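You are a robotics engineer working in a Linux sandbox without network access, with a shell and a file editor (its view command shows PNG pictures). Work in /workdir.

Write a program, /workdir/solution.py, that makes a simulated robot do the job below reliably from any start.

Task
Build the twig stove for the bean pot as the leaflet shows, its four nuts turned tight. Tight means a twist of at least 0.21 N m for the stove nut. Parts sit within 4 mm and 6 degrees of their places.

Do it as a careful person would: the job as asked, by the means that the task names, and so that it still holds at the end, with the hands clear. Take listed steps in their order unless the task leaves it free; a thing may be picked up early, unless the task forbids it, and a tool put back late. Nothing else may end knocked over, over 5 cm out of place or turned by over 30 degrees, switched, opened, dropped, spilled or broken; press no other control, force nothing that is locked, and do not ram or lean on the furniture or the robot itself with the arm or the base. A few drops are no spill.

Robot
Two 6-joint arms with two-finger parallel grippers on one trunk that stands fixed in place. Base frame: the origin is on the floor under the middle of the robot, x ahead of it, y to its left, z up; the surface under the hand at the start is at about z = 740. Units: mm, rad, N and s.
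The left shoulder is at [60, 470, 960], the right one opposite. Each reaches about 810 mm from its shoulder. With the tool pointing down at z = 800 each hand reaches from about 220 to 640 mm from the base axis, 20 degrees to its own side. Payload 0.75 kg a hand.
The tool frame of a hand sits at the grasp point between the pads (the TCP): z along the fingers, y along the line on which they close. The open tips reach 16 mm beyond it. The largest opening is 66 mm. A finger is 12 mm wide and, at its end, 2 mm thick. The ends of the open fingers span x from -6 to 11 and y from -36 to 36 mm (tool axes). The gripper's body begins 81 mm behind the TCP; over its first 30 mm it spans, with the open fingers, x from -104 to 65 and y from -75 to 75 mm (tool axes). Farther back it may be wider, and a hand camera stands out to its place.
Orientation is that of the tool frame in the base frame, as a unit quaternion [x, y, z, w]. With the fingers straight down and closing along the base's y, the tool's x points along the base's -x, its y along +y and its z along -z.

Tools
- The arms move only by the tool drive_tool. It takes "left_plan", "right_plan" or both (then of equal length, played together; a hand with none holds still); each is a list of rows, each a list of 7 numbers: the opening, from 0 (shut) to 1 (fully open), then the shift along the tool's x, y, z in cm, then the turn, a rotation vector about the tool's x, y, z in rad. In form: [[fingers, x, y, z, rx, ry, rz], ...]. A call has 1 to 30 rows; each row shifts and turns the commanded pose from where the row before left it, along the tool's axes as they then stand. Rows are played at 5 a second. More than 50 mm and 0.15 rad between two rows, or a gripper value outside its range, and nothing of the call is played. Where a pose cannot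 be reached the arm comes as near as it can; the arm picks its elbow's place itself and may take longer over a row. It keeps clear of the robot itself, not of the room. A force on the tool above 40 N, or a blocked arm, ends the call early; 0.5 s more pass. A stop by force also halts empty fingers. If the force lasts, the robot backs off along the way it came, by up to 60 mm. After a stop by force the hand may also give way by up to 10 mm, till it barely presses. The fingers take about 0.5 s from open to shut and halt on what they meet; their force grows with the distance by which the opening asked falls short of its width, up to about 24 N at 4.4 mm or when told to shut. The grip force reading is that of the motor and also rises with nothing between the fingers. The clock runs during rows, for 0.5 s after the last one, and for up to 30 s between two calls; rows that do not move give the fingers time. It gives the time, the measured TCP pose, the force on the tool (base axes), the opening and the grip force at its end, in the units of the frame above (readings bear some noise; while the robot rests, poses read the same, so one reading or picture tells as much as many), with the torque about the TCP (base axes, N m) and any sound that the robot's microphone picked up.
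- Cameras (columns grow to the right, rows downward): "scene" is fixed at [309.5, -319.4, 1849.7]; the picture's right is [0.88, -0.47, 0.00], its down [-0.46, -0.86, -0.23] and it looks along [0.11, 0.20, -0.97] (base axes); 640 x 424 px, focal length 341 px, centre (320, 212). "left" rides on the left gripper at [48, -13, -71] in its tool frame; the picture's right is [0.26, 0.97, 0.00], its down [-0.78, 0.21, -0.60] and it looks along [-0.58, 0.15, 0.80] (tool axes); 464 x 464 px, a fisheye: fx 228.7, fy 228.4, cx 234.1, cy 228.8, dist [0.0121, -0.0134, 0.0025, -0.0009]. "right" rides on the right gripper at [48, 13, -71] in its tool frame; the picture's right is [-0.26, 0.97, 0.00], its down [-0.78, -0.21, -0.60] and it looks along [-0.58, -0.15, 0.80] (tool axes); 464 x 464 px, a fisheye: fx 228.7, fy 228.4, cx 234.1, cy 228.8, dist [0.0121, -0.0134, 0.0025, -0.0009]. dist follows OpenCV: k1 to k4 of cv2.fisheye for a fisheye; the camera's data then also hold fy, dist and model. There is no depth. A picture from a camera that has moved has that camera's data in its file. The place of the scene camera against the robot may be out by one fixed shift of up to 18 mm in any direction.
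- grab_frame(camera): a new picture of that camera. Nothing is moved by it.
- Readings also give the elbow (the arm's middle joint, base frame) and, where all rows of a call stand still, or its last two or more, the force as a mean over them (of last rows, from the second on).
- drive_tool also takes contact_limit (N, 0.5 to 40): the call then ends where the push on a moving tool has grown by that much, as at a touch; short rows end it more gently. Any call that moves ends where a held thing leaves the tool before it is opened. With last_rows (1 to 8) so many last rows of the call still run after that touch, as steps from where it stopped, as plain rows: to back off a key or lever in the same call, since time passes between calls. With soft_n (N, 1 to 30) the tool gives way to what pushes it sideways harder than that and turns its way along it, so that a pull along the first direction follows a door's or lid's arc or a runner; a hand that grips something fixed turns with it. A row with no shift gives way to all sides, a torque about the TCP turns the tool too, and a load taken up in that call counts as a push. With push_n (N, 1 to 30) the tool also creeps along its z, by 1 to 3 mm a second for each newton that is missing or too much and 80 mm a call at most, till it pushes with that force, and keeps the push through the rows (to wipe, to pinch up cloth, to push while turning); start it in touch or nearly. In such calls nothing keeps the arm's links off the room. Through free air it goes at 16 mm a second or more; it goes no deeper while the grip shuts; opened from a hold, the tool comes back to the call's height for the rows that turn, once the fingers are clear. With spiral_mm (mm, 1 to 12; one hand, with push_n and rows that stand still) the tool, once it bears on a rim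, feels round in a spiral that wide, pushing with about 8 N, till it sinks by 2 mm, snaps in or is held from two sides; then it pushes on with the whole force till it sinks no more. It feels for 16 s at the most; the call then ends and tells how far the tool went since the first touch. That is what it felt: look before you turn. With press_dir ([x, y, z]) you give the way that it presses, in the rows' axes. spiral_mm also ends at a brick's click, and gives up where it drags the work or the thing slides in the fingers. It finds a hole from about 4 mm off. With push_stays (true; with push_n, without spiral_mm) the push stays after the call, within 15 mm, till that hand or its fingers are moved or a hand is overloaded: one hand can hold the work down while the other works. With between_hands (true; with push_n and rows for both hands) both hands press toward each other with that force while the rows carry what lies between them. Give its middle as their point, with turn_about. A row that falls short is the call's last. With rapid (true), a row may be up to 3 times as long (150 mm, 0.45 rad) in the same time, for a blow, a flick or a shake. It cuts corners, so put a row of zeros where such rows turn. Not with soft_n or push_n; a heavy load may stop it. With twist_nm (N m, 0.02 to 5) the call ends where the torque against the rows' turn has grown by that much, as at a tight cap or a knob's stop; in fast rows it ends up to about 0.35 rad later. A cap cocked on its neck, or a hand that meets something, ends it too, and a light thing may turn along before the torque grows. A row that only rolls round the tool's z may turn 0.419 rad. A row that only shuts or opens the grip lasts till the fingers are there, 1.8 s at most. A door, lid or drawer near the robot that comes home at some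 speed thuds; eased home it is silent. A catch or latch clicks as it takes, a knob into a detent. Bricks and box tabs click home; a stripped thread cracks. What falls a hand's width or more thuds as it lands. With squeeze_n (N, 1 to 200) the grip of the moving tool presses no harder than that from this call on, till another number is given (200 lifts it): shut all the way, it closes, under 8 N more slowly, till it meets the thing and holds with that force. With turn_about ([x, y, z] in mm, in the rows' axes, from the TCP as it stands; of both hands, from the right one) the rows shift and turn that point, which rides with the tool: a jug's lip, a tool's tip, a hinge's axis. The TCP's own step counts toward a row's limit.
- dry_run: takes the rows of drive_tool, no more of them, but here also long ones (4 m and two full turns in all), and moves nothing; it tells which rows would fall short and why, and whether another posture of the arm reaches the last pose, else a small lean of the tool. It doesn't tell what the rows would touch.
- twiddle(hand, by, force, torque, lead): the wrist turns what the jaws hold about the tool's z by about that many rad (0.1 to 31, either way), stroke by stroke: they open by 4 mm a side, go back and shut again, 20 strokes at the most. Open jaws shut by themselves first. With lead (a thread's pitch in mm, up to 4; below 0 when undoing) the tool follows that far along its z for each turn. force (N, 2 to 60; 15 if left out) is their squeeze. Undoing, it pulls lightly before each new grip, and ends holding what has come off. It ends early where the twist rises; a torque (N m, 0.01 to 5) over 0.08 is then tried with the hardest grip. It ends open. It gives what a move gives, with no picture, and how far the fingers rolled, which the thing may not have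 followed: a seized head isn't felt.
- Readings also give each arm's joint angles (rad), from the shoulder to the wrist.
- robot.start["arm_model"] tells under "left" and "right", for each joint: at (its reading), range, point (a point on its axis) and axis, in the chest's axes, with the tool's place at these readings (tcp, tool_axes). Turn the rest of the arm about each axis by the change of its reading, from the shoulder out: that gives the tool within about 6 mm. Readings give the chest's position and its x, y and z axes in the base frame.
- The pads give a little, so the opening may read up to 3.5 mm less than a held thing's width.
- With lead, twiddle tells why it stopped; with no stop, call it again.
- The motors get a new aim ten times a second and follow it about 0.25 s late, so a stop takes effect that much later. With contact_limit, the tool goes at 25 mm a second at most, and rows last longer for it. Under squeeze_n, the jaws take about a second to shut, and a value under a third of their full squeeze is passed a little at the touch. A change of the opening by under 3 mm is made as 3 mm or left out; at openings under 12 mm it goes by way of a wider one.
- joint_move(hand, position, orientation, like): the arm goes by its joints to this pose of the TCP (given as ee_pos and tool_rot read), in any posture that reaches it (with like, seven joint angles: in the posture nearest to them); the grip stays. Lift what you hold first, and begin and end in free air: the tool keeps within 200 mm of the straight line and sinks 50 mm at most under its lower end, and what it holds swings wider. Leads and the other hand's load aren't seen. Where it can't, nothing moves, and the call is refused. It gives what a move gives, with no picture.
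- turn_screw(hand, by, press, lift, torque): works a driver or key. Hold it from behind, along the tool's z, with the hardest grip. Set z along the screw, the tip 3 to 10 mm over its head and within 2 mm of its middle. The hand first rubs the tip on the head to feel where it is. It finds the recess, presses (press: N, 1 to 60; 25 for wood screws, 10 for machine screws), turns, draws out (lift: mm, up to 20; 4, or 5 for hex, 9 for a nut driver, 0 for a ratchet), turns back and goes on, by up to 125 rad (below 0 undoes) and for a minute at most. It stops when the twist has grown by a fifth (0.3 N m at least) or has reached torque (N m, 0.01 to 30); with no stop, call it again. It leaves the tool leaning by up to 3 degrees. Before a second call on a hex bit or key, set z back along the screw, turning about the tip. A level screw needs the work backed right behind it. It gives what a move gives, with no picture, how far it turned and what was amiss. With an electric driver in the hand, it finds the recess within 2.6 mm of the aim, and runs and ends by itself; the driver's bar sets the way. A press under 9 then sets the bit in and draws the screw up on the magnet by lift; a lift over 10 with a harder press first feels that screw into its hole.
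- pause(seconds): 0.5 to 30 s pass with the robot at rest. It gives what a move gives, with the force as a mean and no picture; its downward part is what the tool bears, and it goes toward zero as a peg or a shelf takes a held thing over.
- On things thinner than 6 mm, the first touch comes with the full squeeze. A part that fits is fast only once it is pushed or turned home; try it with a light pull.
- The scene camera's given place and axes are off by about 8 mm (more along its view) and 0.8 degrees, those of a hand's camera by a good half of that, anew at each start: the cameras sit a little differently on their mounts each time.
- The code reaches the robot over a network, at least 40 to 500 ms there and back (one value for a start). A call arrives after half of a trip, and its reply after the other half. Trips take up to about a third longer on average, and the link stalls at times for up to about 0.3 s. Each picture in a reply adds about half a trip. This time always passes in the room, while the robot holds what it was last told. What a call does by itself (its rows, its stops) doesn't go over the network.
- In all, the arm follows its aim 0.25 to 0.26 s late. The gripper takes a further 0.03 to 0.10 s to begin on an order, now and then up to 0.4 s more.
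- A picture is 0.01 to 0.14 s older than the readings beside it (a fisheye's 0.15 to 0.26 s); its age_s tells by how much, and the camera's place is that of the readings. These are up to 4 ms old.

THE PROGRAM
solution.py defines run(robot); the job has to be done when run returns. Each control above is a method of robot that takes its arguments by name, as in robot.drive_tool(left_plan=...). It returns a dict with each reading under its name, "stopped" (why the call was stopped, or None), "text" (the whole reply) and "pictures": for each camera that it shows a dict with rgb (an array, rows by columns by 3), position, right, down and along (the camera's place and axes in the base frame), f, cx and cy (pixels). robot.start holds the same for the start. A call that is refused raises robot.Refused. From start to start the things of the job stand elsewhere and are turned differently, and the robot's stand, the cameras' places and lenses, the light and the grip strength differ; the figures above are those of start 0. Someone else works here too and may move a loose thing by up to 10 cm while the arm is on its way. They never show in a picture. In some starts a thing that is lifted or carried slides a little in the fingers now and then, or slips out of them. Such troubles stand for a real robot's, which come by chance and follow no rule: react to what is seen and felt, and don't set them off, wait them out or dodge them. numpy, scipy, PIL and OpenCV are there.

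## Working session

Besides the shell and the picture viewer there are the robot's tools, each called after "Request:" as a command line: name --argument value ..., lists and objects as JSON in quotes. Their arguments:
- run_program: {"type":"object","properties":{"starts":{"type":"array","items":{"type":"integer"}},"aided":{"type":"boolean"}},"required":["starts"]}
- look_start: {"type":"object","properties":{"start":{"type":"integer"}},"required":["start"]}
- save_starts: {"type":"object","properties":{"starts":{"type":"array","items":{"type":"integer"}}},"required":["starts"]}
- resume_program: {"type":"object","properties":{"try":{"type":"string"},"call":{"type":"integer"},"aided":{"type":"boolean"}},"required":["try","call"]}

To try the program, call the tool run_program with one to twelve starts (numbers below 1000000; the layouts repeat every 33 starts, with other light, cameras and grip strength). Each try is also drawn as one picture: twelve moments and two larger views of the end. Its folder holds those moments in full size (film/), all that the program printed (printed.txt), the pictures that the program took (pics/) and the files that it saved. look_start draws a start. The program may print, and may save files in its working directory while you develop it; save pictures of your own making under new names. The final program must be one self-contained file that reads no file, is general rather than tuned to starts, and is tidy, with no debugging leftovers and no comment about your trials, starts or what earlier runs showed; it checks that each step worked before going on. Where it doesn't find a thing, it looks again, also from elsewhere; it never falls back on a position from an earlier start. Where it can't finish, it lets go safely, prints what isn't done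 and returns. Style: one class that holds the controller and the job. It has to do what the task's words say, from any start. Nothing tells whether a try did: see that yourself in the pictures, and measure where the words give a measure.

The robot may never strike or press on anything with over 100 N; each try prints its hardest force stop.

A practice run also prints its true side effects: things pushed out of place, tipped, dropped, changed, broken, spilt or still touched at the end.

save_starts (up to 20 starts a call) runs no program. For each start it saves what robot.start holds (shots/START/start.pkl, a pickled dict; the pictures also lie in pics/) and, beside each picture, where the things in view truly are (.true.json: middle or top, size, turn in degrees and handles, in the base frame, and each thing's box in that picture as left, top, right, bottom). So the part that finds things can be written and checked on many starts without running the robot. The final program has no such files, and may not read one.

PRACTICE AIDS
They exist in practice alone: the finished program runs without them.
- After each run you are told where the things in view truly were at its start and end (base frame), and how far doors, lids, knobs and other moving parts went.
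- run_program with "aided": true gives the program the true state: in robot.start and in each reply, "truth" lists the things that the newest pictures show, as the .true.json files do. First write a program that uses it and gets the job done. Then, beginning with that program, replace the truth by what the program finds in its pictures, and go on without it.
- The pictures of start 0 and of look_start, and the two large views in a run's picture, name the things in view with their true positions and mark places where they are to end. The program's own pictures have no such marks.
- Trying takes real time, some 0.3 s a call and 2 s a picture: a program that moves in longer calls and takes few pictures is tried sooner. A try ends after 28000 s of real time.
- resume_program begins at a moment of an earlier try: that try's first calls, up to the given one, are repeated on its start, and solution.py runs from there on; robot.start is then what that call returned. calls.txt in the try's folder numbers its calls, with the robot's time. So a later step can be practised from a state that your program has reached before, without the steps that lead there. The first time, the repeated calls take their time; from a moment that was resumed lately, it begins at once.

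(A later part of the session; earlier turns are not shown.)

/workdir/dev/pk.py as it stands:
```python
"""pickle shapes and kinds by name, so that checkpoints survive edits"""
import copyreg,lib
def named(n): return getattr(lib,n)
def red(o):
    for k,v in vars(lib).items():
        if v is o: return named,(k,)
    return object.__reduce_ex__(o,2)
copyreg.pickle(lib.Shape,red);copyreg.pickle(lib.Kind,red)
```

```bash
cd /workdir/dev; cat src/h_plan.py src/i_handle.py
```

```text
    # ---- planning

    @staticmethod
    def effort(arm, tools, opening, lift, things):
        """How awkward each of these poses of the tool is, with the way up from it; infinite if it can't be had.

        Poses that leave the fingertips too little room are raised a little, in place.
        """
        leeway = np.min([arm.leeway(arm.solve(raised(tools, height))) for height in (0, lift)], 0)
        balls = Hand(opening).balls(arm.sign)
        balls[:, 3] += np.minimum(0.06 * (17 - balls[:, 2]), 7)
        gaps = np.full(len(tools), -10.0)
        reached = (leeway > 0.07) & (tools[:, 2, 2] < -0.3)
        gaps[reached] = clearance(tools[reached], balls, things, 8.0)
        rises = np.where(gaps > -3.5, np.clip(2 - gaps, 0, 4.5), 0)
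        tools[:, 2, 3] += rises
        gaps[rises > 0] = clearance(tools[rises > 0], balls, things, 8.0)
        efforts = (40 * np.maximum(0.25 - leeway, 0) ** 2 + 0.03 * (8 - gaps) ** 2 + 0.2 * rises
                   + 2 * (1 + tools[:, 2, 2]) + 8 * tools[:, 2, 1] ** 2)
        return np.where(gaps > 0.3, efforts, np.inf)

    def grip_efforts(self, part, frame, gape, lift, shunned, for_good=False):
        """The efforts and the tool's poses for the part at this pose, by arm, fold and grip.

        Unless it is to stay there for good, the shoulder has to be strong enough to lift it.
        """
        kind, things = part.kind, self.things(part) + list(shunned)
        tools = np.array([kind.squared(frame) @ kind.folds[:, None] @ kind.grips] * 2)
        efforts = np.zeros(tools.shape[:3])
        for (side, arm), width in itertools.product(enumerate(self.arms), np.unique(kind.widths)):
            chosen = np.broadcast_to(kind.widths == width, efforts.shape[1:])
            some = tools[side, chosen]
            overload = np.maximum(arm.overload(arm.solve(some), kind.weight, frame[:3, 3]) + 0.07, 0)
            efforts[side, chosen] = (self.effort(arm, some, min(width + 2 * gape, 66), lift, things)
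                                     + (10 if for_good else 600) * overload ** 2)
            tools[side, chosen] = some
        return efforts + kind.strains, tools

    def taking(self, part, *shunned):
        """The efforts and the tool's poses for taking the part from where it is."""
        return self.grip_efforts(part, part.pose, part.kind.gape, self.depth(part) + 15, shunned)

    def putting(self, part, place, *shunned):
        """The efforts of putting the part there, by arm and grip."""
        frame, lift = raised(place.pose, place.fall), place.entry + 10 - place.fall
        return self.grip_efforts(part, frame, 5, lift, shunned, place.host is not self.board)[0].min(1)

    def depth(self, part):
        """How far the part has to be lifted to be clear of what is around it."""
        heights = np.arange(5, 125, 5)
        gaps = clearance(poses(np.outer(heights, Z), np.eye(3)) @ part.pose, part.shape.balls, self.things(part))
        return heights[np.argmax(gaps > 4.5)]

    def seats(self, kind):
        host = next(part for part in self.parts if part.kind is TOPS) if kind in (NUTS, RESTS) else self.base
        return [Place(host, frame, kind.entry, kind.fall, 0.0) for frame in kind.seats]

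    def vacant(self, kind):
        fitted = [part for part in self.parts if part.kind is kind and part.fitted]
        return [seat for seat in self.seats(kind) if not any(map(seat.has, fitted))]

    def loose(self, *kinds):
        return [part for part in self.parts if part.kind in kinds and not part.fitted]

    def holder(self, part):
        return next((arm for arm in self.arms if arm.load is part), None)

    def free_spots(self, part, things):
        """Some poses on the board, in its frame, with room for the part and the fingers."""
        spots = grid(-260, 160, -424, 424, 4)
        places = carry(self.board.pose, spots)
        empty = clearance(poses(places, np.eye(3)), np.array([(0, 0, 6, 0.0), (0, 0, 15, 0)]), things, 5.0) > 3
        borne = (np.abs(spots[:, :2]) + (44 if part.kind is GRATES else 24) <= BOARD.bounds[1, :2]).all(1)
        around, found = grid(-120, 120, -120, 120, 4), []
        for poise in part.kind.poises:
            local = carry(inverse(poise), around + carry(poise, part.shape.middle))
            needed = norm(local - np.clip(local, *part.shape.bounds)) < (16 if part.kind.small else 8)
            free = borne & (cv2.erode(np.uint8(empty).reshape(106, -1), np.uint8(needed).reshape(61, 61)).ravel() > 0)
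            handy = [(250, 90, TABLE), (250, -90, TABLE), (400, -200, TABLE), (380, 200, TABLE), part.middle]
            chosen = {norm(places[free] - point).argmin() for point in handy if free.any()}
            found += [pose(spots[free][index]) @ poise for index in chosen]
        return found

    def parkings(self, part, *shunned):
        """The places where the part can be left for the other hand, or for another grip."""
        kind, things = part.kind, self.things(part) + list(shunned)
        slots = self.seats(kind) + self.seats(FRONTS) * (kind is WALLS) if kind is self.step is not NUTS else []
        places = ([Place(self.board, rack, 0 if kind in (PANS, GRATES, TOPS) else 18) for rack in kind.racks]
                  + [Place(slot.host, slot.frame, kind.entry, kind.fall) for slot in slots]
                  + [Place(self.board, spot) for spot in self.free_spots(part, things)])
        others = [thing.middle for thing in things if thing.kind is kind or thing.kind is FRONTS]
        return [place for place in places if clearance(place.pose[None], part.shape.balls, things)[0] > -2
                and all(norm(other - carry(place.pose, part.shape.middle)) > 12 for other in others)]

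    def relays(self, part, seat):
        """The seat and the parking places, with the effort of the rest of the way from each."""
        places = [seat] + self.parkings(part)
        efforts = np.array([self.putting(part, place).ravel() for place in places])
        links = (efforts[:, None] + efforts).min(2) + RELAY_EFFORT
        onward = np.array([place.onward for place in places])
        for _ in range(3):
            onward = np.minimum(onward, (links + onward).min(1))
        for place, effort in zip(places, onward):
            place.onward = effort
        return places

    def next_pair(self, parts, seats):
        """The part to fit next and its seat, of like parts that are shared out among the seats at the least effort."""
        for part, seat in itertools.product(parts, seats):
            if seat.has(part):
                return part, seat
        takes = [self.taking(part)[0].min(1) for part in parts]
        puts = [self.putting(parts[0], seat) for seat in seats]
        efforts = np.array([[min((take + put).min(), min(take.min(), 15) + min(put.min(), 15) + RELAY_EFFORT)
                             - 100 * (part is self.in_work) for take in takes] for put in puts])
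        row, column = min(zip(*linear_sum_assignment(efforts)), key=lambda pair: efforts[pair])
        return parts[column], seats[row]

    def first_move(self, part, places):
        """The effort, the arm, its pose and its grip's width for the best way by one of these places."""
        efforts, tools = self.taking(part)
        efforts = efforts + np.min([self.putting(part, place) + place.onward for place in places], 0)[:, None]
        efforts += self.setbacks * self.random.random((2, 1, efforts.shape[2]))
        side, fold, grip = np.unravel_index(efforts.argmin(), efforts.shape)
        return efforts.min(), self.arms[side], tools[side, fold, grip], part.kind.widths[grip]

    # ---- taking and putting

    def find_again(self, arm, part):
        """Measures the pose of a loose part anew from close by; sheets show edge on, and could be mistaken farther off."""
        spread = doubt((4, 4, 2.5), (1.5, 1.5, 5 if part.kind.small else 2), inverse(part.pose) @ pose(part.middle))
        match = self.locate(self.look(arm), part, part.pose, spread, *[part.pose] * (part.kind not in (WALLS, FRONTS)))
        self.note('again', part.kind.name, match.share, match.length, match.surprise, show(inverse(part.pose) @ match.pose)) #DEV
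        if match.share < 0.46 - 0.02 * self.setbacks:
            raise Setback(f"the {part.kind.name} is not where it was")
        part.pose = match.pose

    def check_hold(self, arm, picture, turn=5):
        """Measures how the hand holds its load, which may slide, and turn by some degrees, between the pads."""
        part, pinch = arm.load, arm.grip @ pose(PINCH)
        loose = part.kind is TOPS
        slips = [to_change(pose(-PINCH) @ arm.hold @ pinch) * [1, 0, 1, loose, 1, loose]]
        slips += [np.r_[0 * Y, angle * DEG * Y] for angle in (-40, -20, 0, 20, 40) if self.setbacks]
        guesses = [arm.tool @ pose(PINCH) @ from_change(slip) @ inverse(pinch) for slip in slips]
        spread = doubt((2.5, 0.4, 2.5), (4, 5, 3) if loose else (0.8, turn, 0.6), pinch)
        match = self.locate(picture, part, guesses[0], spread, *guesses)
        self.note('hold', arm.width, match.share, int(match.length), match.surprise, show(pose(-PINCH) @ inverse(arm.tool) @ match.pose @ pinch)) #DEV
        if match.share < 0.3:
            raise Setback(f"the {part.kind.name} does not sit in the hand as it did")
        part.pose, arm.hold = match.pose, inverse(arm.tool) @ match.pose

    def sight(self, picture, place):
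        """The pose of the place as the picture shows it, by its host or, if that is hidden, by the board."""
        for mark in (place.host, self.board):
            match = self.drift(picture, mark)
            if match.length > 300 and match.share > 0.4:
                return match.pose @ inverse(mark.pose) @ place.pose
            if match.length > 300 and mark is not self.board:
                raise Setback("the stove is not where it was")
        return place.pose

    def inspect(self, arm, part, place):
        """Checks that the part is in its place; gives the place's pose as the arm sees it, and the part's offset."""
        picture, play = self.look(arm), 3.5 * (part.kind is NUTS)
        frame = self.sight(picture, place)
        spread = doubt((1.5, 1.5, 1.5 + play / 2), 3 if part.kind.small else 0.5, pose(part.shape.middle))
        match = Fit([picture], part.shape, frame @ pose(play * Z), spread, self.screens(picture, part)).best()
        self.mark(picture, part.shape, match) #DEV
        self.say('seated', part.kind.name, match.share, match.surprise, show(inverse(frame) @ match.pose)) #DEV
        if match.share < 0.4 or match.surprise > 20:
            raise Setback(f"the {part.kind.name} is not where it was put")
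        return frame, carry(inverse(frame), match.pose[:3, 3])

    def grasp(self, arm, tool, width, name):
        """Comes down to this pose of the tool, and shuts the fingers on a thing of this width."""
        self.settle(arm, raised(tool, 20), PINCH, (2.5, 2.5, 5))
        self.settle(arm, tool, PINCH, (1.5, 1.5, 2))
        self.set_fingers(arm, 0, squeeze_n=200)
        self.note('gripped', arm.width, width) #DEV
        if not -3.5 < arm.width - width < 2.5 or arm.width < 0.6:
            raise Setback(f"the fingers did not get the {name}")

    def take(self, arm, part, tool, width):
        """Grips the part at this pose of the tool and lifts it clear."""
        lift, grip = self.depth(part) + 12, inverse(part.pose) @ tool
        self.travel(arm, raised(tool, 28), min(width + 2 * part.kind.gape, 66))
        self.find_again(arm, part)
        if norm(to_change(inverse(tool) @ part.pose @ grip) / [14, 14, 14, 0.3, 0.3, 0.3]) > 1:
            raise Setback(f"the {part.kind.name} has moved")
        self.grasp(arm, part.pose @ grip, width, part.kind.name)
        arm.load, arm.grip, arm.hold = part, grip, inverse(arm.tool) @ part.pose
        self.slide(arm, raised(arm.tool, lift), 6, rest=1)
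        self.check_hold(arm, self.look(arm))

    def aim(self, arm, place, fold, turn=2):
        """The tool's pose that has the load in its place, by a fresh look."""
        picture = self.look(arm)
        self.check_hold(arm, picture, turn)
        return self.sight(picture, place) @ fold @ inverse(arm.hold)

    @staticmethod
    def astray(arm, place, tool):
        """How far the load's foot is above its place, at the most, and how far it is beside it."""
        (x0, y0, z0), (x1, y1, _) = arm.load.shape.bounds
        foot = carry(arm.hold, [(0, 0, 0)] if arm.load.kind.round else list(itertools.product((x0, x1), (y0, y1), [z0])))
        misses = carry(arm.tool, foot) - carry(tool, foot)
        return (misses @ place.up).max(), norm(np.cross(misses, place.up)).max()

    def lower(self, arm, place, tool, start, end):
        """Lowers the load from one height over its place to another; if it meets something, rubs it round on that."""
        foot = arm.hold[:3, 3]
        for wanted in np.arange(start - 3, end - 9, -3):
            self.slide(arm, place.over(tool, wanted))
            miss = carry(tool, foot) - carry(arm.tool, foot)
            height = -miss @ place.up
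            self.note('lower', wanted, miss, arm.force) #DEV
            if height < end + 1.5:
                return
            if height > wanted + 6:
                break
            arm.trim = np.clip(arm.trim + 0.5 * (miss + height * place.up), -9, 9)
        if place.entry:
            self.rub(arm, place.over(tool, height - 6))

    def rub(self, arm, tool):
        """Moves round this pose of the tool in a spiral."""
        shares = np.linspace(0, 1, 28)
        spiral = np.interp(shares, (0, 0.75, 1), (1, 4, 0)) * np.exp(7j * np.pi * shares)
        shifts = poses(np.c_[spiral.real, spiral.imag, 0 * shares] + arm.trim, np.eye(3))
        self.play(arm, arm.solve(shifts @ tool), rest=1)
        self.note('rubbed', (tool - arm.tool)[:3, 3], arm.force) #DEV

    def insert(self, arm, place, fold):
        """Brings the load down into its place."""
        tool, inside = self.aim(arm, place, fold, 5), max(place.entry - 9, place.fall)
        for attempt in range(5):
            self.settle(arm, place.over(tool, place.entry + 8), arm.hold[:3, 3], (1.2, 1.2, 4))
            tool = self.aim(arm, place, fold, 5 if attempt else 2)
            self.lower(arm, place, tool, place.entry + 8, inside)
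            tool = self.aim(arm, place, fold)
            height, aside = self.astray(arm, place, tool)
            self.note('in', attempt, height, aside, rotation_vector(tool @ inverse(arm.tool)) / DEG) #DEV
            if place.fall + 2.5 < height < place.entry - 3:
                self.slide(arm, place.over(tool, place.fall + 3), 5)
                self.lower(arm, place, tool, place.fall + 3, place.fall)
                tool = self.aim(arm, place, fold)
                height, aside = self.astray(arm, place, tool)
                self.note('down', attempt, height, aside, rotation_vector(tool @ inverse(arm.tool)) / DEG) #DEV
            if height < place.fall + 4.5 and aside < (5 if place.entry else 10):
                self.say('inserted', arm.load.kind.name, attempt, height, aside) #DEV
                return
        raise Setback(f"the {arm.load.kind.name} does not go into its place")

    def withdraw(self, arm):
        self.play(arm, self.pace(arm, arm.rise(arm.target, arm.tool_at(arm.target)[2, 3] + 38), 8), rest=1)

    def let_go(self, arm):
        """Opens the fingers a little, if they are shut, and draws them up."""
        arm.load = None
        if not arm.opening:
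            self.set_fingers(arm, min(max(arm.width + 11, 14), 66))
        self.withdraw(arm)

    def put(self, arm, places):
        """Puts the load in the best of these places, and checks that it stays there."""
        part, options = arm.load, []
        for place in places:
            tools = place.over(place.pose, place.fall) @ part.kind.folds @ inverse(arm.hold)
            efforts = self.effort(arm, tools, min(arm.width + 10, 66), place.entry + 10 - place.fall, self.things())
            options.append((efforts.min() + place.onward, place, part.kind.folds[efforts.argmin()]))
        effort, place, fold = min(options, key=lambda option: option[0])
        self.note('put', effort) #DEV
        if np.isinf(effort):
            raise Setback(f"the {part.kind.name} can't be put down as it is held")
        self.travel(arm, place.over(place.pose, place.entry + 14) @ fold @ inverse(arm.hold))
        self.checkpoint('hover') #DEV
        self.note('joints', arm.joints) #DEV
        self.insert(arm, place, fold)
        self.let_go(arm)
        part.pose = place.pose
        if place.host is self.board:
            self.find_again(arm, part)
        else:
            self.inspect(arm, part, place)

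    def move(self, part, places):
        """Takes the part, unless a hand has it already, and puts it in the best of these places."""
        self.in_work, arm = part, self.holder(part)
        if arm is None:
            effort, arm, tool, width = self.first_move(part, places)
            self.say('move', part.kind.name, effort, arm.side, len(places)) #DEV
            if np.isinf(effort):
                raise Setback(f"no hand can take the {part.kind.name} to its place")
            self.take(arm, part, tool, width)
        self.put(arm, places)

    # ---- turning the nuts

    def stroke(self, seat):
        """The arm and the tool's poses for the best clockwise stroke about the stud of this seat."""
        options = []
        for arm, grip in itertools.product(self.arms, NUTS.grips[NUTS.grips[:, 2, 2] < -0.6]):
            tools = seat.over(seat.pose, 2) @ spins(36)[::-1] @ grip
            efforts = self.effort(arm, tools.copy(), 42, 25, self.things(*self.loose(NUTS)))
            for count in (4, 6, 8, 10, 12, 15, 20, 29):
                arcs = (np.arange(36)[:, None] + np.arange(count)) % 36
                arc = arcs[efforts[arcs].max(1).argmin()]
                options.append((efforts[arc].max() + 3 * (1 + grip[2, 2]) + 15 / count, arm, tools[arc]))
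        effort, arm, tools = min(options, key=lambda option: option[0])
        self.say('stroke', effort, arm.side, len(tools), np.arccos(-tools[0, 2, 2]) / DEG) #DEV
        if np.isinf(effort):
            raise Setback("no hand can turn the nut")
        return arm, tools

    def tighten(self, nut, seat):
        """Turns the nut down, stroke by stroke, till the twist is enough."""
        arm, tools = self.stroke(seat)
        self.travel(arm, seat.over(tools[0], 25), 42)
        frame, offset = self.inspect(arm, nut, seat)
        tools = frame @ pose(offset * [1, 1, 0]) @ inverse(seat.pose) @ tools
        self.settle(arm, tools[0], PINCH, (2, 2, 2))
        bites = 0
        for _ in range(int(36 * (max(offset[2], 0) + 1.5) / (len(tools) - 1)) + 3):
            path = self.pace(arm, arm.solve(pose(arm.trim) @ tools), 30 if bites else 105)
            arm.opening = 0
            bites = bites + 1 if self.play(arm, [arm.target, *path], rapid=True, twist_nm=TIGHT) else 0
            if not 22 < arm.width < 31:
                raise Setback("the fingers did not get the nut on its stud")
            done = norm(arm.solve(tools) - arm.joints).argmin()
            self.note('stroked', bites, done, arm.width, np.array(self.robot.last[arm.side + '_torque'])) #DEV
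            if bites == 2:
                self.let_go(arm)
                self.swing(arm, arm.target)
                if self.inspect(arm, nut, seat)[1][2] > 2:
                    raise Setback("the nut binds before it is down")
                return
            arm.opening = 42
            back = [arm.target, *arm.solve(pose(arm.trim) @ tools[done::-1])]
            self.play(arm, [arm.target, *self.pace(arm, back, 125)], rapid=True)
            if bites:
                self.swing(arm, arm.target)
            miss = carry(tools[0], PINCH) - carry(arm.tool, PINCH)
            self.note('    back', miss) #DEV
            arm.trim = np.clip(arm.trim + 0.3 * miss, -9, 9)
        raise Setback("the nut does not get tight")
```

```bash
cd /workdir/dev; cat src/j_job.py src/h_find.py
```

```text
    # ---- getting the base within reach

    def haul(self):
        """The shift that brings the base within easy reach, as far as the board allows; none if it would be slight."""
        rim = carry(inverse(self.board.pose) @ self.base.pose, BASE.balls[:, :3])
        excess = max(self.base.pose[0, 3] - 445, self.seats(BARS)[0].pose[0, 3] - 430)
        length = min(excess, rim[:, 0].min() - BOARD.bounds[0, 0])
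        return -X * length * (length > 20)

    def set_aside(self, part, *shunned):
        """Puts the part clear of the shunned things; best upright, and off the middle, where parts change hands."""
        places = self.parkings(part, *shunned)
        for place in places:
            place.onward = (self.putting(part, place, *shunned).min() + 3 * (1 - place.pose[2, 2])
                            + 3 * (abs(place.pose[1, 3]) < 165))
        self.move(part, places)

    def make_room(self):
        """Sets aside the small parts that the base would run into, or that the stove would hem in."""
        way = self.haul()
        stove = Thing(STOVE, pose(way) @ self.base.pose)
        sweep = [Thing(STOVE, stove.pose @ turned(Z * side * norm(way) / 600)) for side in SIDES]
        for part in self.loose(NUTS, RESTS, BARS):
            gap = clearance(part.pose[None], part.shape.balls, sweep, 100.0)[0]
            if (self.holder(part) or gap < 10 * way.any()
                    or gap < 100 and self.taking(part, *sweep)[0].min() > self.taking(part)[0].min() + 3):
                self.set_aside(part, *sweep)

    def draw_base(self):
        """Drags the base toward the robot by one of its sockets, if it stands too far off."""
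        way, options = self.haul(), []
        if not way.any():
            return
        self.in_work = self.base
        for arm in self.arms:
            tools = self.base.pose @ SOCKET_GRIPS
            efforts = (self.effort(arm, pose(way) @ tools, 38, 28, self.things(self.base))
                       + self.effort(arm, tools, 38, 28, self.things()))
            options.append((efforts.min() + arm.sign * self.base.pose[1, 3] / 100, arm, tools[efforts.argmin()]))
        effort, arm, tool = min(options, key=lambda option: option[0])
        self.say('draw', way, effort, arm.side) #DEV
        if np.isinf(effort):
            raise Setback("no hand can take hold of the base")
        self.travel(arm, raised(tool, 28), 38)
        tool = self.sight(self.look(arm), Place(self.base, inverse(self.base.pose) @ tool))
        self.grasp(arm, tool, 18, "base")
        start, before = arm.tool, self.base.pose
        self.play(arm, self.pace(arm, [arm.target, arm.target + 0.07 * arm.sign * np.eye(6)[0]], 12))
        for share in [*np.linspace(0, 1, int(norm(way) / 13) + 2)[1:], 1]:
            goal = arm.solve(pose(share * way) @ start) + arm.target - arm.joints
            self.play(arm, self.pace(arm, [arm.target, np.clip(goal, arm.joints - 0.12, arm.joints + 0.12)], 8))
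            self.base.pose = pose((arm.tool - start)[:3, 3] * [1, 1, 0]) @ before
            self.note('drawn', (arm.tool - start)[:3, 3], arm.width, arm.force) #DEV
        self.play(arm, self.pace(arm, [arm.target, arm.joints], 12))
        self.let_go(arm)
        self.find_stove()
        self.in_work = None
        if self.haul().any():
            raise Setback("the base is still too far off")

    # ---- the job

    def fit_next(self):
        """Fits one more part of the present step."""
        kind = self.step
        if not self.loose(kind):
            self.search([kind] * len(self.vacant(kind)), [], 4)
        if not self.loose(kind):
            raise Setback(f"no {kind.name} was found")
        part, seat = self.next_pair(self.loose(kind), self.vacant(kind))
        self.in_work = part
        for _ in range(4):
            if not seat.has(part):
                direct = not self.holder(part) and self.first_move(part, [seat])[0] < 1.5 * RELAY_EFFORT
                self.move(part, [seat] if direct else self.relays(part, seat))
        if not seat.has(part):
            raise Setback(f"the {kind.name} gets no nearer to its place")
        if kind is NUTS:
            self.checkpoint('nut on') #DEV
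            self.tighten(part, seat)
        part.pose, part.fitted, self.in_work = seat.pose, True, None
        self.checkpoint('fitted ' + kind.name) #DEV

    def recover(self):
        """Gets the hands free after a setback, and looks where the work is now."""
        for arm in self.arms:
            if not arm.parked:
                self.play(arm, self.pace(arm, [arm.target, arm.joints], 12), rest=2)
                if arm.load and arm.width > 0.6:
                    self.withdraw(arm)
                else:
                    self.let_go(arm)
                self.swing(arm, arm.target)
        work = self.in_work
        if work and gap_at(work.middle, [Thing(STOVE, self.base.pose)]) < 60:
            self.find_stove()
        if work in self.parts and not self.holder(work):
            self.find_part(work)

    def persist(self, action, tries):
        """Does a piece of the job, afresh after each setback; tells whether it came off."""
        for self.setbacks in range(tries):
            try:
                if self.setbacks:
                    self.recover()
                action()
                return True
            except (Setback, self.robot.Refused) as setback:
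                self.note('SETBACK', setback) #DEV
                print(f"Setback: {setback}")
        return False

    def finish(self):
        """Puts down what a hand may still hold, and takes both hands clear."""
        self.in_work = None
        for arm in self.arms:
            if arm.load and not self.setbacks:
                self.put(arm, [Place(place.host, place.frame, place.entry, place.fall, 0.0)
                               for place in self.parkings(arm.load)])
            elif arm.load:
                tools = np.array([raised(arm.tool, -drop) for drop in range(0, 400, 2)])
                self.slide(arm, tools[np.argmax(clearance(tools, arm.balls(), self.things()) < 2)], 6)
                self.let_go(arm)
            self.park(arm)

    def build(self):
        """Does the whole job, and prints how it ended."""
        undone = [kind for kind in STEPS for _ in kind.seats]
        if self.persist(self.get_bearings, 3):
            self.checkpoint('searched') #DEV
            if not (self.persist(self.make_room, 4) and self.persist(self.draw_base, 3)):
                self.persist(self.recover, 2)
                self.persist(self.finish, 3)
            self.checkpoint('drawn') #DEV
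            undone = self.assemble(undone)
        self.persist(self.finish, 4)
        print(f"Not fitted: {', '.join(kind.name for kind in undone)}." if undone else "The stove is built.")

    def assemble(self, kinds):
        """Fits such parts in turn, till one fails; gives the kinds of those that are left."""
        for index, self.step in enumerate(kinds):
            if not self.persist(self.fit_next, 8):
                return kinds[index:]
        return []


def run(robot):
    StoveBuilder(robot).build()

    def screens(self, picture, thing):
        """What may hide the thing in a hand camera's picture."""
        loads = [arm.load for arm in self.arms if arm.load and arm.load is not thing]
        things = [other for other in self.things(thing) if other.shape is not TABLE_TOP]
        return things + loads + self.other(picture.arm).bulk()

    def locate(self, picture, thing, guess, spread, *others):
        """Matches a thing near a guess of its pose; or more widely around other guesses, if it fits clearly better."""
        screens = self.screens(picture, thing)
        match = Fit([picture], thing.shape, guess, spread, screens).best()
        if match.share < 0.6 + 0.2 * self.setbacks and match.length and others:
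            wide = [Fit([picture], thing.shape, each, 8 * spread, screens).best(6) for each in others]
            self.note('    wide', match.share, max(wide, key=merit).share, show(inverse(guess) @ max(wide, key=merit).pose)) #DEV
            match = max((each for each in wide if each.share > match.share + 0.1 and each.length > 0.6 * match.length),
                        key=merit, default=match)
        self.mark(picture, thing.shape, match) #DEV
        return match

    def drift(self, picture, mark):
        """The match of a large thing, which shows how far the camera is from where the arm has it."""
        match = self.locate(picture, mark, mark.pose, doubt(2.5, 0.6, inverse(mark.pose) @ picture.frame), mark.pose)
        self.note('drift', match.share, match.length, match.surprise, show(inverse(mark.pose) @ match.pose)) #DEV
        return match

    def view(self, target, distance, shunned=()):
        """A list with one picture of the target, by the free hand that sees it best; empty if neither does."""
        views = [(*self.viewpoint(arm, target, distance, 20 * DEG, self.things(), self.things(), shunned, 830), arm)
                 for arm in self.arms if not arm.load]
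        _, tool, arm = min(views, key=lambda each: each[0])
        if tool is None:
            return []
        self.travel(arm, tool, 66)
        picture = self.look(arm)
        match = self.drift(picture, self.board)
        if match.length > 500 and match.share > 0.45:
            picture.frame = self.board.pose @ inverse(match.pose) @ picture.frame
        return [picture]

    def two_views(self, target, distance):
        pictures = self.view(target, distance)
        return pictures + self.view(target, distance, [picture.eye for picture in pictures])

    def search(self, kinds, pictures, rounds):
        """Finds such parts in the pictures, and goes on looking where they may be till none is lacking."""
        for count in range(rounds + 1):
            search = Search(pictures, self.board, self.things())
            self.parts += search.find(kinds, max(0.54 - 0.03 * count, 0.45))
            kinds = search.wanted
            self.say('search', count, [kind.name for kind in kinds], np.round(search.leads[:2]).tolist()) #DEV
            if not kinds or count == rounds:
                break
            for target in search.leads[:2] + search.blind_spots(50 + 25 * count, 2 + count):
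                near = [picture.eye for picture in pictures if norm(picture.eye - target) < 280]
                pictures = pictures + self.view(target, 200, near)

    def find_stove(self):
        """Measures the pose of the base and what is fitted to it anew; by the top, once that hides the base."""
        fitted = [part for part in self.parts if part.fitted] + [self.base]
        mark = next(thing for thing in fitted if thing.shape in (TOP, BASE))
        pictures, before = self.two_views(mark.middle, 260), mark.pose

        def fit(guess):
            screens = [Thing(thing.shape, guess @ inverse(before) @ thing.pose) for thing in fitted if thing is not mark]
            return Fit(pictures, mark.shape, guess, doubt((4, 4, 1.5), (0.6, 0.6, 2.5)), screens).best()

        stances = [turned(Z * angle * DEG) @ pose(turn=before[:3, :3]) for angle in range(-40, 41, 2)]
        places = before[:3, 3] + grid(-112, 112, -112, 112, 4)
        guesses = scan(pictures, mark.shape, stances, places, most=150)[:3] if pictures else []
        match = max(map(fit, [before] + [guess for _, guess in guesses]), key=merit)
        self.say('base', match.share, match.length, show(inverse(before) @ match.pose)) #DEV
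        if match.share < 0.35:
            raise Setback("the stove was not found again")
        for thing in fitted:
            thing.pose = match.pose @ inverse(before) @ thing.pose

    def find_part(self, part):
        """Finds a part that may have slipped or been moved: where it was, else near there, else anywhere."""
        self.parts.remove(part)
        ground = Search([], self.board, self.things()).ground(part.middle[None])[0]
        self.parts.append(part)
        pictures = self.two_views(np.r_[part.middle[:2], ground + part.shape.middle[2]], 130 + 1.5 * part.shape.radius)
        spread = doubt(5, 10 if part.kind.small else 4, pose(part.shape.middle))
        match = Fit(pictures, part.shape, part.pose, spread, self.things(part)).best(8)
        match = resting(pictures, part.kind, match, self.things(part))
        self.say('found', part.kind.name, match.share, match.length, show(inverse(part.pose) @ match.pose)) #DEV
        if match.share > 0.48 and match.length > 150:
            part.pose = match.pose
        else:
            self.parts.remove(part)
            self.search([part.kind], pictures, 5)
```

```bash
cd /workdir/dev; cat src/g_robot.py; cat dv.py
```

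```text
# --------------------------------------------------------------------------------- the robot

VIEW_TURNS = np.array([rotation(lean * DEG * spin[:3, 0]) @ roll[:3, :3] @ DOWN
                       for lean, count in ((0, 1), (15, 8), (30, 8)) for spin in spins(count) for roll in spins(18)])
SURVEY = {"left": [(20, 30), (-60, 0), (80, 150), (60, 380), (-100, 420), (-140, 260), (-140, 90)],
          "right": [(20, -30), (-70, 0), (150, -130), (165, -290), (110, -430), (-80, -440), (-20, -260),
                    (-150, -300), (-150, -100)]}
RELAY_EFFORT = 3.0
TIGHT = 0.3


class Setback(Exception):
    """A step did not work out and has to be tried afresh."""


class StoveBuilder:
    """The robot's controller and the job."""

    def __init__(self, robot):
        self.robot = robot
        self.left, self.right = self.arms = Arm("left"), Arm("right")
        self.fixtures = [Thing(TABLE_TOP, pose()), Thing(STAND, pose())]
        self.board = self.base = None
        self.parts = []
        self.step = self.in_work = None
        self.setbacks = 0
        self.random = np.random.default_rng(0)
        self.read(robot.start)
        for arm in self.arms:
            if "pictures" not in robot.start or arm.side not in robot.start["pictures"]: break #DEV
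            self.find_mount(arm)

    def things(self, *but):
        """All that is known to stand about, but for these things and for what the hands hold."""
        left_out = [*but, self.left.load, self.right.load]
        return [thing for thing in self.fixtures + self.parts if thing not in left_out]

    def other(self, arm):
        return self.left if arm is self.right else self.right

    # ---- moving

    def read(self, reply):
        for arm in self.arms:
            arm.read(reply)
        return reply

    def swing(self, arm, joints):
        """Moves by the joints, after which the arm's command is known exactly."""
        arm.command, = arm.commands([joints])
        tool = arm.links(arm.command)[-1]
        self.read(self.robot.joint_move(
            hand=arm.side, position=tool[:3, 3].tolist(), orientation=Rotation.from_matrix(tool[:3, :3]).as_quat().tolist(),
            like=np.insert(arm.command * arm.signs, 2, 0).tolist()))

    def play(self, arm, path, rest=0, **options):
        """Takes the joints along a path, one point of it a row, and adds `rest` rows that stand still.

        Tells whether the move was ended by a twist that the options set as its limit.
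        """
        whole = [arm.command]
        for command in arm.commands(list(path) + [path[-1]] * rest):
            size = norm(arm.row(whole[-1], command).reshape(2, 3) / [[4.8], [0.145]]).max()
            whole += list(np.linspace(whole[-1], command, 2 + int(size / (3 if "rapid" in options else 1)))[1:])
        for first in range(0, len(whole) - 1, 30):
            commands = whole[first:first + 31]
            rows = [[float(arm.opening / 66), *arm.row(*pair).tolist()] for pair in zip(commands, commands[1:])]
            reply = self.robot.drive_tool(**{f"{arm.side}_plan": rows}, **options)
            arm.command = commands[-1]
            self.read(reply)
            if reply["stopped"] or "out of reach" in reply["text"]:
                arm.target, arm.command = arm.joints, arm.joints + arm.sag(arm.joints) + arm.lead
                if "torque grew" in reply["text"]:
                    return True
                raise Setback(reply["stopped"] or "a pose was out of reach")
        return False

    @staticmethod
    def pace(arm, corners, stride):
        """Joint readings along a path with these corners, up to `stride` mm apart, with gentle ends."""
        fine = np.vstack([np.linspace(a, b, 8, endpoint=False) for a, b in zip(corners, corners[1:])] + [corners[-1]])
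        tools = np.array([arm.links(joints)[-1] for joints in fine])
        shifts = norm(np.diff(tools[:, :3, 3], axis=0))
        turns = norm(np.diff(tools[:, :3, :3], axis=0).reshape(-1, 9)) / 2 ** 0.5
        lengths = np.r_[0, np.cumsum(np.max([shifts, 350 * turns, 200 * np.abs(np.diff(fine, axis=0)).max(1)], 0) + 1e-9)]
        count = int(np.ceil(lengths[-1] / stride))
        steps = np.r_[0.3, 0.7, np.ones(count - 1), 0.7, 0.3] if count > 1 else np.ones(1)
        marks = np.cumsum(steps) / steps.sum() * lengths[-1]
        return np.array([np.interp(marks, lengths, column) for column in fine.T]).T

    def slide(self, arm, goal, stride=12, rest=0, **options):
        """Moves the tool along a straight line."""
        corners = arm.solve(between(arm.tool_at(arm.target), pose(arm.trim) @ goal, np.linspace(0, 1, 6)))
        if (arm.leeway(corners[1:]) < -0.08).any():
            raise Setback("a straight move would leave the arm's reach")
        self.play(arm, self.pace(arm, corners, stride), rest, **options)

    def settle(self, arm, goal, point, within, stride=6, tries=4):
        """Slides to the goal, and trims the way till the given point of the tool is within so much of its place."""
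        for count in range(tries):
            self.slide(arm, goal, stride)
            miss = carry(goal, point) - carry(arm.tool, point)
            self.note('settle', miss) #DEV
            if miss[2] < -4 and arm.force[2] > 18:
                raise Setback("the hand has met something")
            if norm(miss / within) < 1:
                break
            arm.trim = np.clip(arm.trim + 0.6 * miss, -9, 9)

    def set_fingers(self, arm, opening, **options):
        arm.opening = opening
        self.play(arm, [arm.target], **options)

    def route(self, arm, goal, things):
        """The legs up, across and down of the lowest clear way to these joint readings; it may bend toward the robot."""
        balls = arm.balls()
        lowest = min(arm.tool[2, 3], arm.tool_at(goal)[2, 3])
        ways = itertools.product(np.arange(lowest, max(lowest + 1, 1100), 20), (0, 60, 130))
        ends = arm.tools_at([arm.rise(joints, 1000)[-1] for joints in (arm.target, goal)])
        room = min(14, clearance(ends, balls, things).min() - 2)
        for height, detour in sorted(ways, key=sum):
            up, down = arm.rise(arm.target, height), arm.rise(goal, height)[::-1]
            midway = (up[-1] + down[0]) / 2
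            if detour:
                midway = np.clip(arm.solve(pose(-detour * X) @ arm.tool_at(midway)), arm.LOW + 0.04, arm.HIGH - 0.04)
            across = [up[-1], midway, down[0]]
            if clearance(arm.tools_at(self.pace(arm, across, 15)), balls, things).min() > room:
                return up, across, down
        raise Setback("there is no clear way for the hand")

    def travel(self, arm, tool, opening=None, rest=1):
        """Takes the tool to a pose over the top of everything; the other arm makes way."""
        if tool is not arm.home:
            self.park(self.other(arm))
        arm.opening = arm.opening if opening is None else opening
        legs = self.route(arm, arm.solve(tool), self.things())
        path = np.vstack([self.pace(arm, leg, stride) for leg, stride in zip(legs, (30, 42, 25)) if len(leg) > 1])
        arm.parked, arm.trim = False, np.zeros(3)
        self.play(arm, path, rest)

    def park(self, arm):
        if not arm.parked:
            self.travel(arm, arm.home, rest=0)
            arm.parked = True

    # ---- seeing

    def grab(self, camera):
        return Picture(self.robot.grab_frame(camera=camera)["pictures"][camera])

    def look(self, arm):
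        """A new picture from the arm's camera, with its fingers masked."""
        picture = self.grab(arm.side)
        picture.arm, picture.joints, picture.frame = arm, arm.joints, arm.tool @ arm.mount
        for piece in Hand(arm.width).pieces():
            picture.cover(carry(inverse(arm.mount), piece))
        self.keep(picture) #DEV
        return picture

    def viewpoint(self, arm, target, distance, slant, screens, obstacles, shunned=(), floor=0):
        """The cost and the tool's pose of the best view of the target, at about this distance and slant.

        The view is to be from another side than the shunned points.
        """
        turns = np.tile(VIEW_TURNS, (4, 1, 1))
        stretch = np.repeat([1, 1.25, 1.6, 2.2], len(VIEW_TURNS))
        sights = turns @ arm.mount[:3, :3] @ unit(Z - 0.38 * Y)
        eyes = target - distance * stretch[:, None] * sights
        tools = poses(eyes - turns @ arm.mount[:3, 3], turns)
        joints = arm.solve(tools)
        costs = (4 * stretch + 4 * np.abs(np.arccos(-sights[:, 2]) - slant) + 0.4 * norm(joints - arm.joints)
                 + 10 * screened(eyes, target, screens) + self.random.random(len(eyes)))
        for point in shunned:
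            costs += 4 * np.exp(-(norm(sights - unit(target - point)) / 0.5) ** 2)
        order = np.argsort(costs)
        order = order[(arm.leeway(joints[order]) > 0.1) & (tools[order, 2, 3] > floor)]
        for some in np.array_split(order, len(order) // 40 + 1):
            free = some[clearance(tools[some], arm.balls(), obstacles) > 24]
            if len(free):
                return costs[free[0]], tools[free[0]]
        return np.inf, None

    def find_mount(self, arm):
        """Learns where the camera sits from how it shows the open fingers."""
        picture = Picture(self.robot.start["pictures"][arm.side])
        picture.frame = pose()
        match = Fit([picture], Hand(arm.width), inverse(arm.mount), doubt(4.5, 0.3, arm.mount)).best(8)
        arm.mount = inverse(match.pose)

    def overview(self):
        """Finds the board and the base roughly with the scene camera; the arms move if they hide them."""
        for waist in (0.0, 0.5, 0.9, 0.25):
            for arm in self.arms[::-1]:
                self.swing(arm, arm.solve(arm.home) + waist * arm.sign * np.eye(6)[0])
            scene, robot = self.grab("scene"), self.fixtures + self.left.bulk() + self.right.bulk()
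            stances = [pose(Z * BOARD_TOP, rotation(Z * angle * DEG)) for angle in range(-10, 11, 2)]
            guesses = scan([scene], LAID_BOARD, stances, grid(280, 620, -300, 200, 6), most=300)[:3]
            board = max((Fit([scene], LAID_BOARD, guess, doubt(5, (0.3, 0.3, 1.5)), robot[1:]).best()
                         for _, guess in guesses), key=merit)
            guesses = scan([scene], BASE, spins(72), carry(board.pose, grid(-130, 200, -200, 200, 6)), most=200)[:6]
            base = max((Fit([scene], BASE, guess, doubt(4, (1, 1, 3)), robot[1:]).best(2)
                        for _, guess in guesses), key=merit)
            in_view = base.length * norm(scene.eye - base.pose[:3, 3]) / scene.focal[0]
            self.note('overview', board.share, base.share, in_view) #DEV
            if min(board.share, base.share) > 0.5 and in_view > 1500:
                level = upright(board.pose, BOARD_TOP)
                self.board = Thing(BOARD, level)
                self.base = Thing(BASE, upright(level @ inverse(board.pose) @ base.pose, BOARD_TOP))
                return
        raise Setback("the board and the base were not found")

    def survey(self):
        """Pictures of all of the board and of the table around it."""
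        pictures = []
        for arm in self.arms:
            taken = []
            for x, y in SURVEY[arm.side]:
                target = carry(self.board.pose, (x, y, 15))
                _, tool = self.viewpoint(arm, target, 255, 15 * DEG, [], self.things(), [each.eye for each in taken], 940)
                if tool is not None:
                    self.travel(arm, tool, 66)
                    taken.append(self.look(arm))
            self.park(arm)
            pictures += taken
        return pictures

    def calibrate(self, pictures):
        """Learns the arms' errors, and the poses of the base and the board."""
        marks = [self.base, self.board, Thing(TOP, self.board.pose @ pose((60, 328, 10)))]
        spreads = [doubt(4, (1.5, 2, 1)), doubt(0.4, 0.1), doubt((3, 3, 0.4), (0.1, 0.1, 1))]
        calibration = Calibration(self.arms, marks, spreads, doubt((15, 15, 0), (0, 0, 1), self.board.pose))

        def seek(picture, mark):
            return picture, mark, calibration.seek(picture, mark, marks + [Thing(RACKED, self.board.pose)])

        for arm in self.arms:
            own = [picture for picture in pictures if picture.arm is arm]
            first = max((seek(picture, self.base) for picture in own[:3]), key=lambda sighting: sighting[2].merit)
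            calibration.learn(*first)
            for picture, mark in itertools.product(own, marks):
                if (picture, mark) != first[:2]:
                    calibration.learn(*seek(picture, mark))
        for picture in pictures:
            picture.frame = picture.arm.tool_at(picture.joints) @ picture.arm.mount
        self.say('calibrated', len(calibration.misses), np.sort(calibration.misses)[-3:].astype(int)) #DEV

    def get_bearings(self):
        """Learns where the cameras, the arms and all things of the job are."""
        self.fixtures, self.parts = self.fixtures[:2], []
        self.overview()
        leaflet = Thing(LEAFLET, self.board.pose @ pose((-15, -15, 0)))
        aside = min(self.board.pose[1, 3], -18)
        self.right.elbow_room = 20 - aside
        self.fixtures += [self.board, self.base, leaflet, Thing(WALL_AND_SILL, pose(Y * aside))]
        pictures = self.survey()
        self.checkpoint('surveyed') #DEV
        self.calibrate(pictures)
        leaflet.pose = self.board.pose
        self.search([kind for kind in STEPS for _ in kind.seats], pictures, 2)
"""development wrapper: logging, checkpoints"""
import os
os.environ['OPENBLAS_NUM_THREADS']='1'
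import pickle,time,sys,traceback
import numpy as np
np.set_printoptions(precision=2,suppress=True,linewidth=200)
from lib import *
import pk
class Tap:
    def __init__(s,robot): s._r=robot;s.start=robot.start;s.Refused=robot.Refused;s.n=0;s.last=robot.start;s.truth=robot.start.get('truth');s.f=open('replies.pkl','wb');s.data=None
    def __getattr__(s,k):
        def call(**kw):
            s.n+=1;r=getattr(s._r,k)(**kw)
            if 'left_ee_pos' in r: s.last=r
            if r.get('truth'): s.truth=r['truth']
            if k=='grab_frame': s.data=list(r['pictures'].values())[0]
            pickle.dump((s.n,k,kw,{a:b for a,b in r.items() if a!='pictures'}),s.f);s.f.flush()
            return r
        return call
def extra(r):
    return ' / '.join(l for l in r['text'].split('\n') if not l.startswith(('time:','chest','left_','right_')) and 'joints allow' not in l)
class Dev(StoveBuilder):
    def __init__(s,robot):
        s._log=open('log.txt','w');s._np=0;os.makedirs('looks',exist_ok=True);s._mv=open('moves.pkl','wb');s._mk=open('marks.pkl','wb')
        super().__init__(Tap(robot))
    def note(s,*a):
        print('[%d %.0f]'%(s.robot.n,s.robot.last['time']),*[round(float(x),2) if isinstance(x,(float,np.floating)) else x for x in a],file=s._log,flush=True)
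        if a[0]=='SETBACK':
            s._sb=getattr(s,'_sb',0)+1
            if s._sb>s.MOST: raise SystemExit('too many setbacks')
    MOST=7
    def say(s,*a): s.note('*',*a)
    def keep(s,p):
        p.n=s.robot.n
        pickle.dump(dict(data=s.robot.data,side=p.arm.side,joints=p.joints,width=p.arm.width,errors=p.arm.errors,mount=p.arm.mount,truth=s.robot.truth),open('looks/%04d.pkl'%s.robot.n,'wb'))
    def mark(s,p,shape,m):
        pickle.dump((p.n,shape,inverse(p.frame)@m.pose,m.share),s._mk);s._mk.flush()
    def read(s,r):
        super().read(r)
        pickle.dump((s.robot.n,[(a.command,a.joints,a.lead,a.width,a.force) for a in s.arms]),s._mv);s._mv.flush()
        if s.robot.n and extra(r): s.note('TEXT',extra(r))
        return r
    def checkpoint(s,name):
        pickle.dump({k:v for k,v in s.__dict__.items() if k[0]!='_' and k!='robot'},open('ck_%d.pkl'%s.robot.n,'wb'));s.note('CHECKPOINT',name)
    def restore(s,path):
        s.__dict__.update(pickle.load(open('/workdir/runs/'+path,'rb')));s.robot.n=int(path.split('_')[-1][:-4]);s.read(s.robot.start)
        for a in s.arms:
            if not hasattr(a,'target'): a.target=a.joints;a.trim=np.zeros(3);a.lead=np.zeros(6)

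    def go_on(s,upto=None):
        todo=[k for k in STEPS[:upto] for _ in range(len(k.seats)-sum(p.fitted for p in s.parts if p.kind is k))]
        print([k.name for k in s.assemble(todo)]);s.persist(s.finish,4)
```

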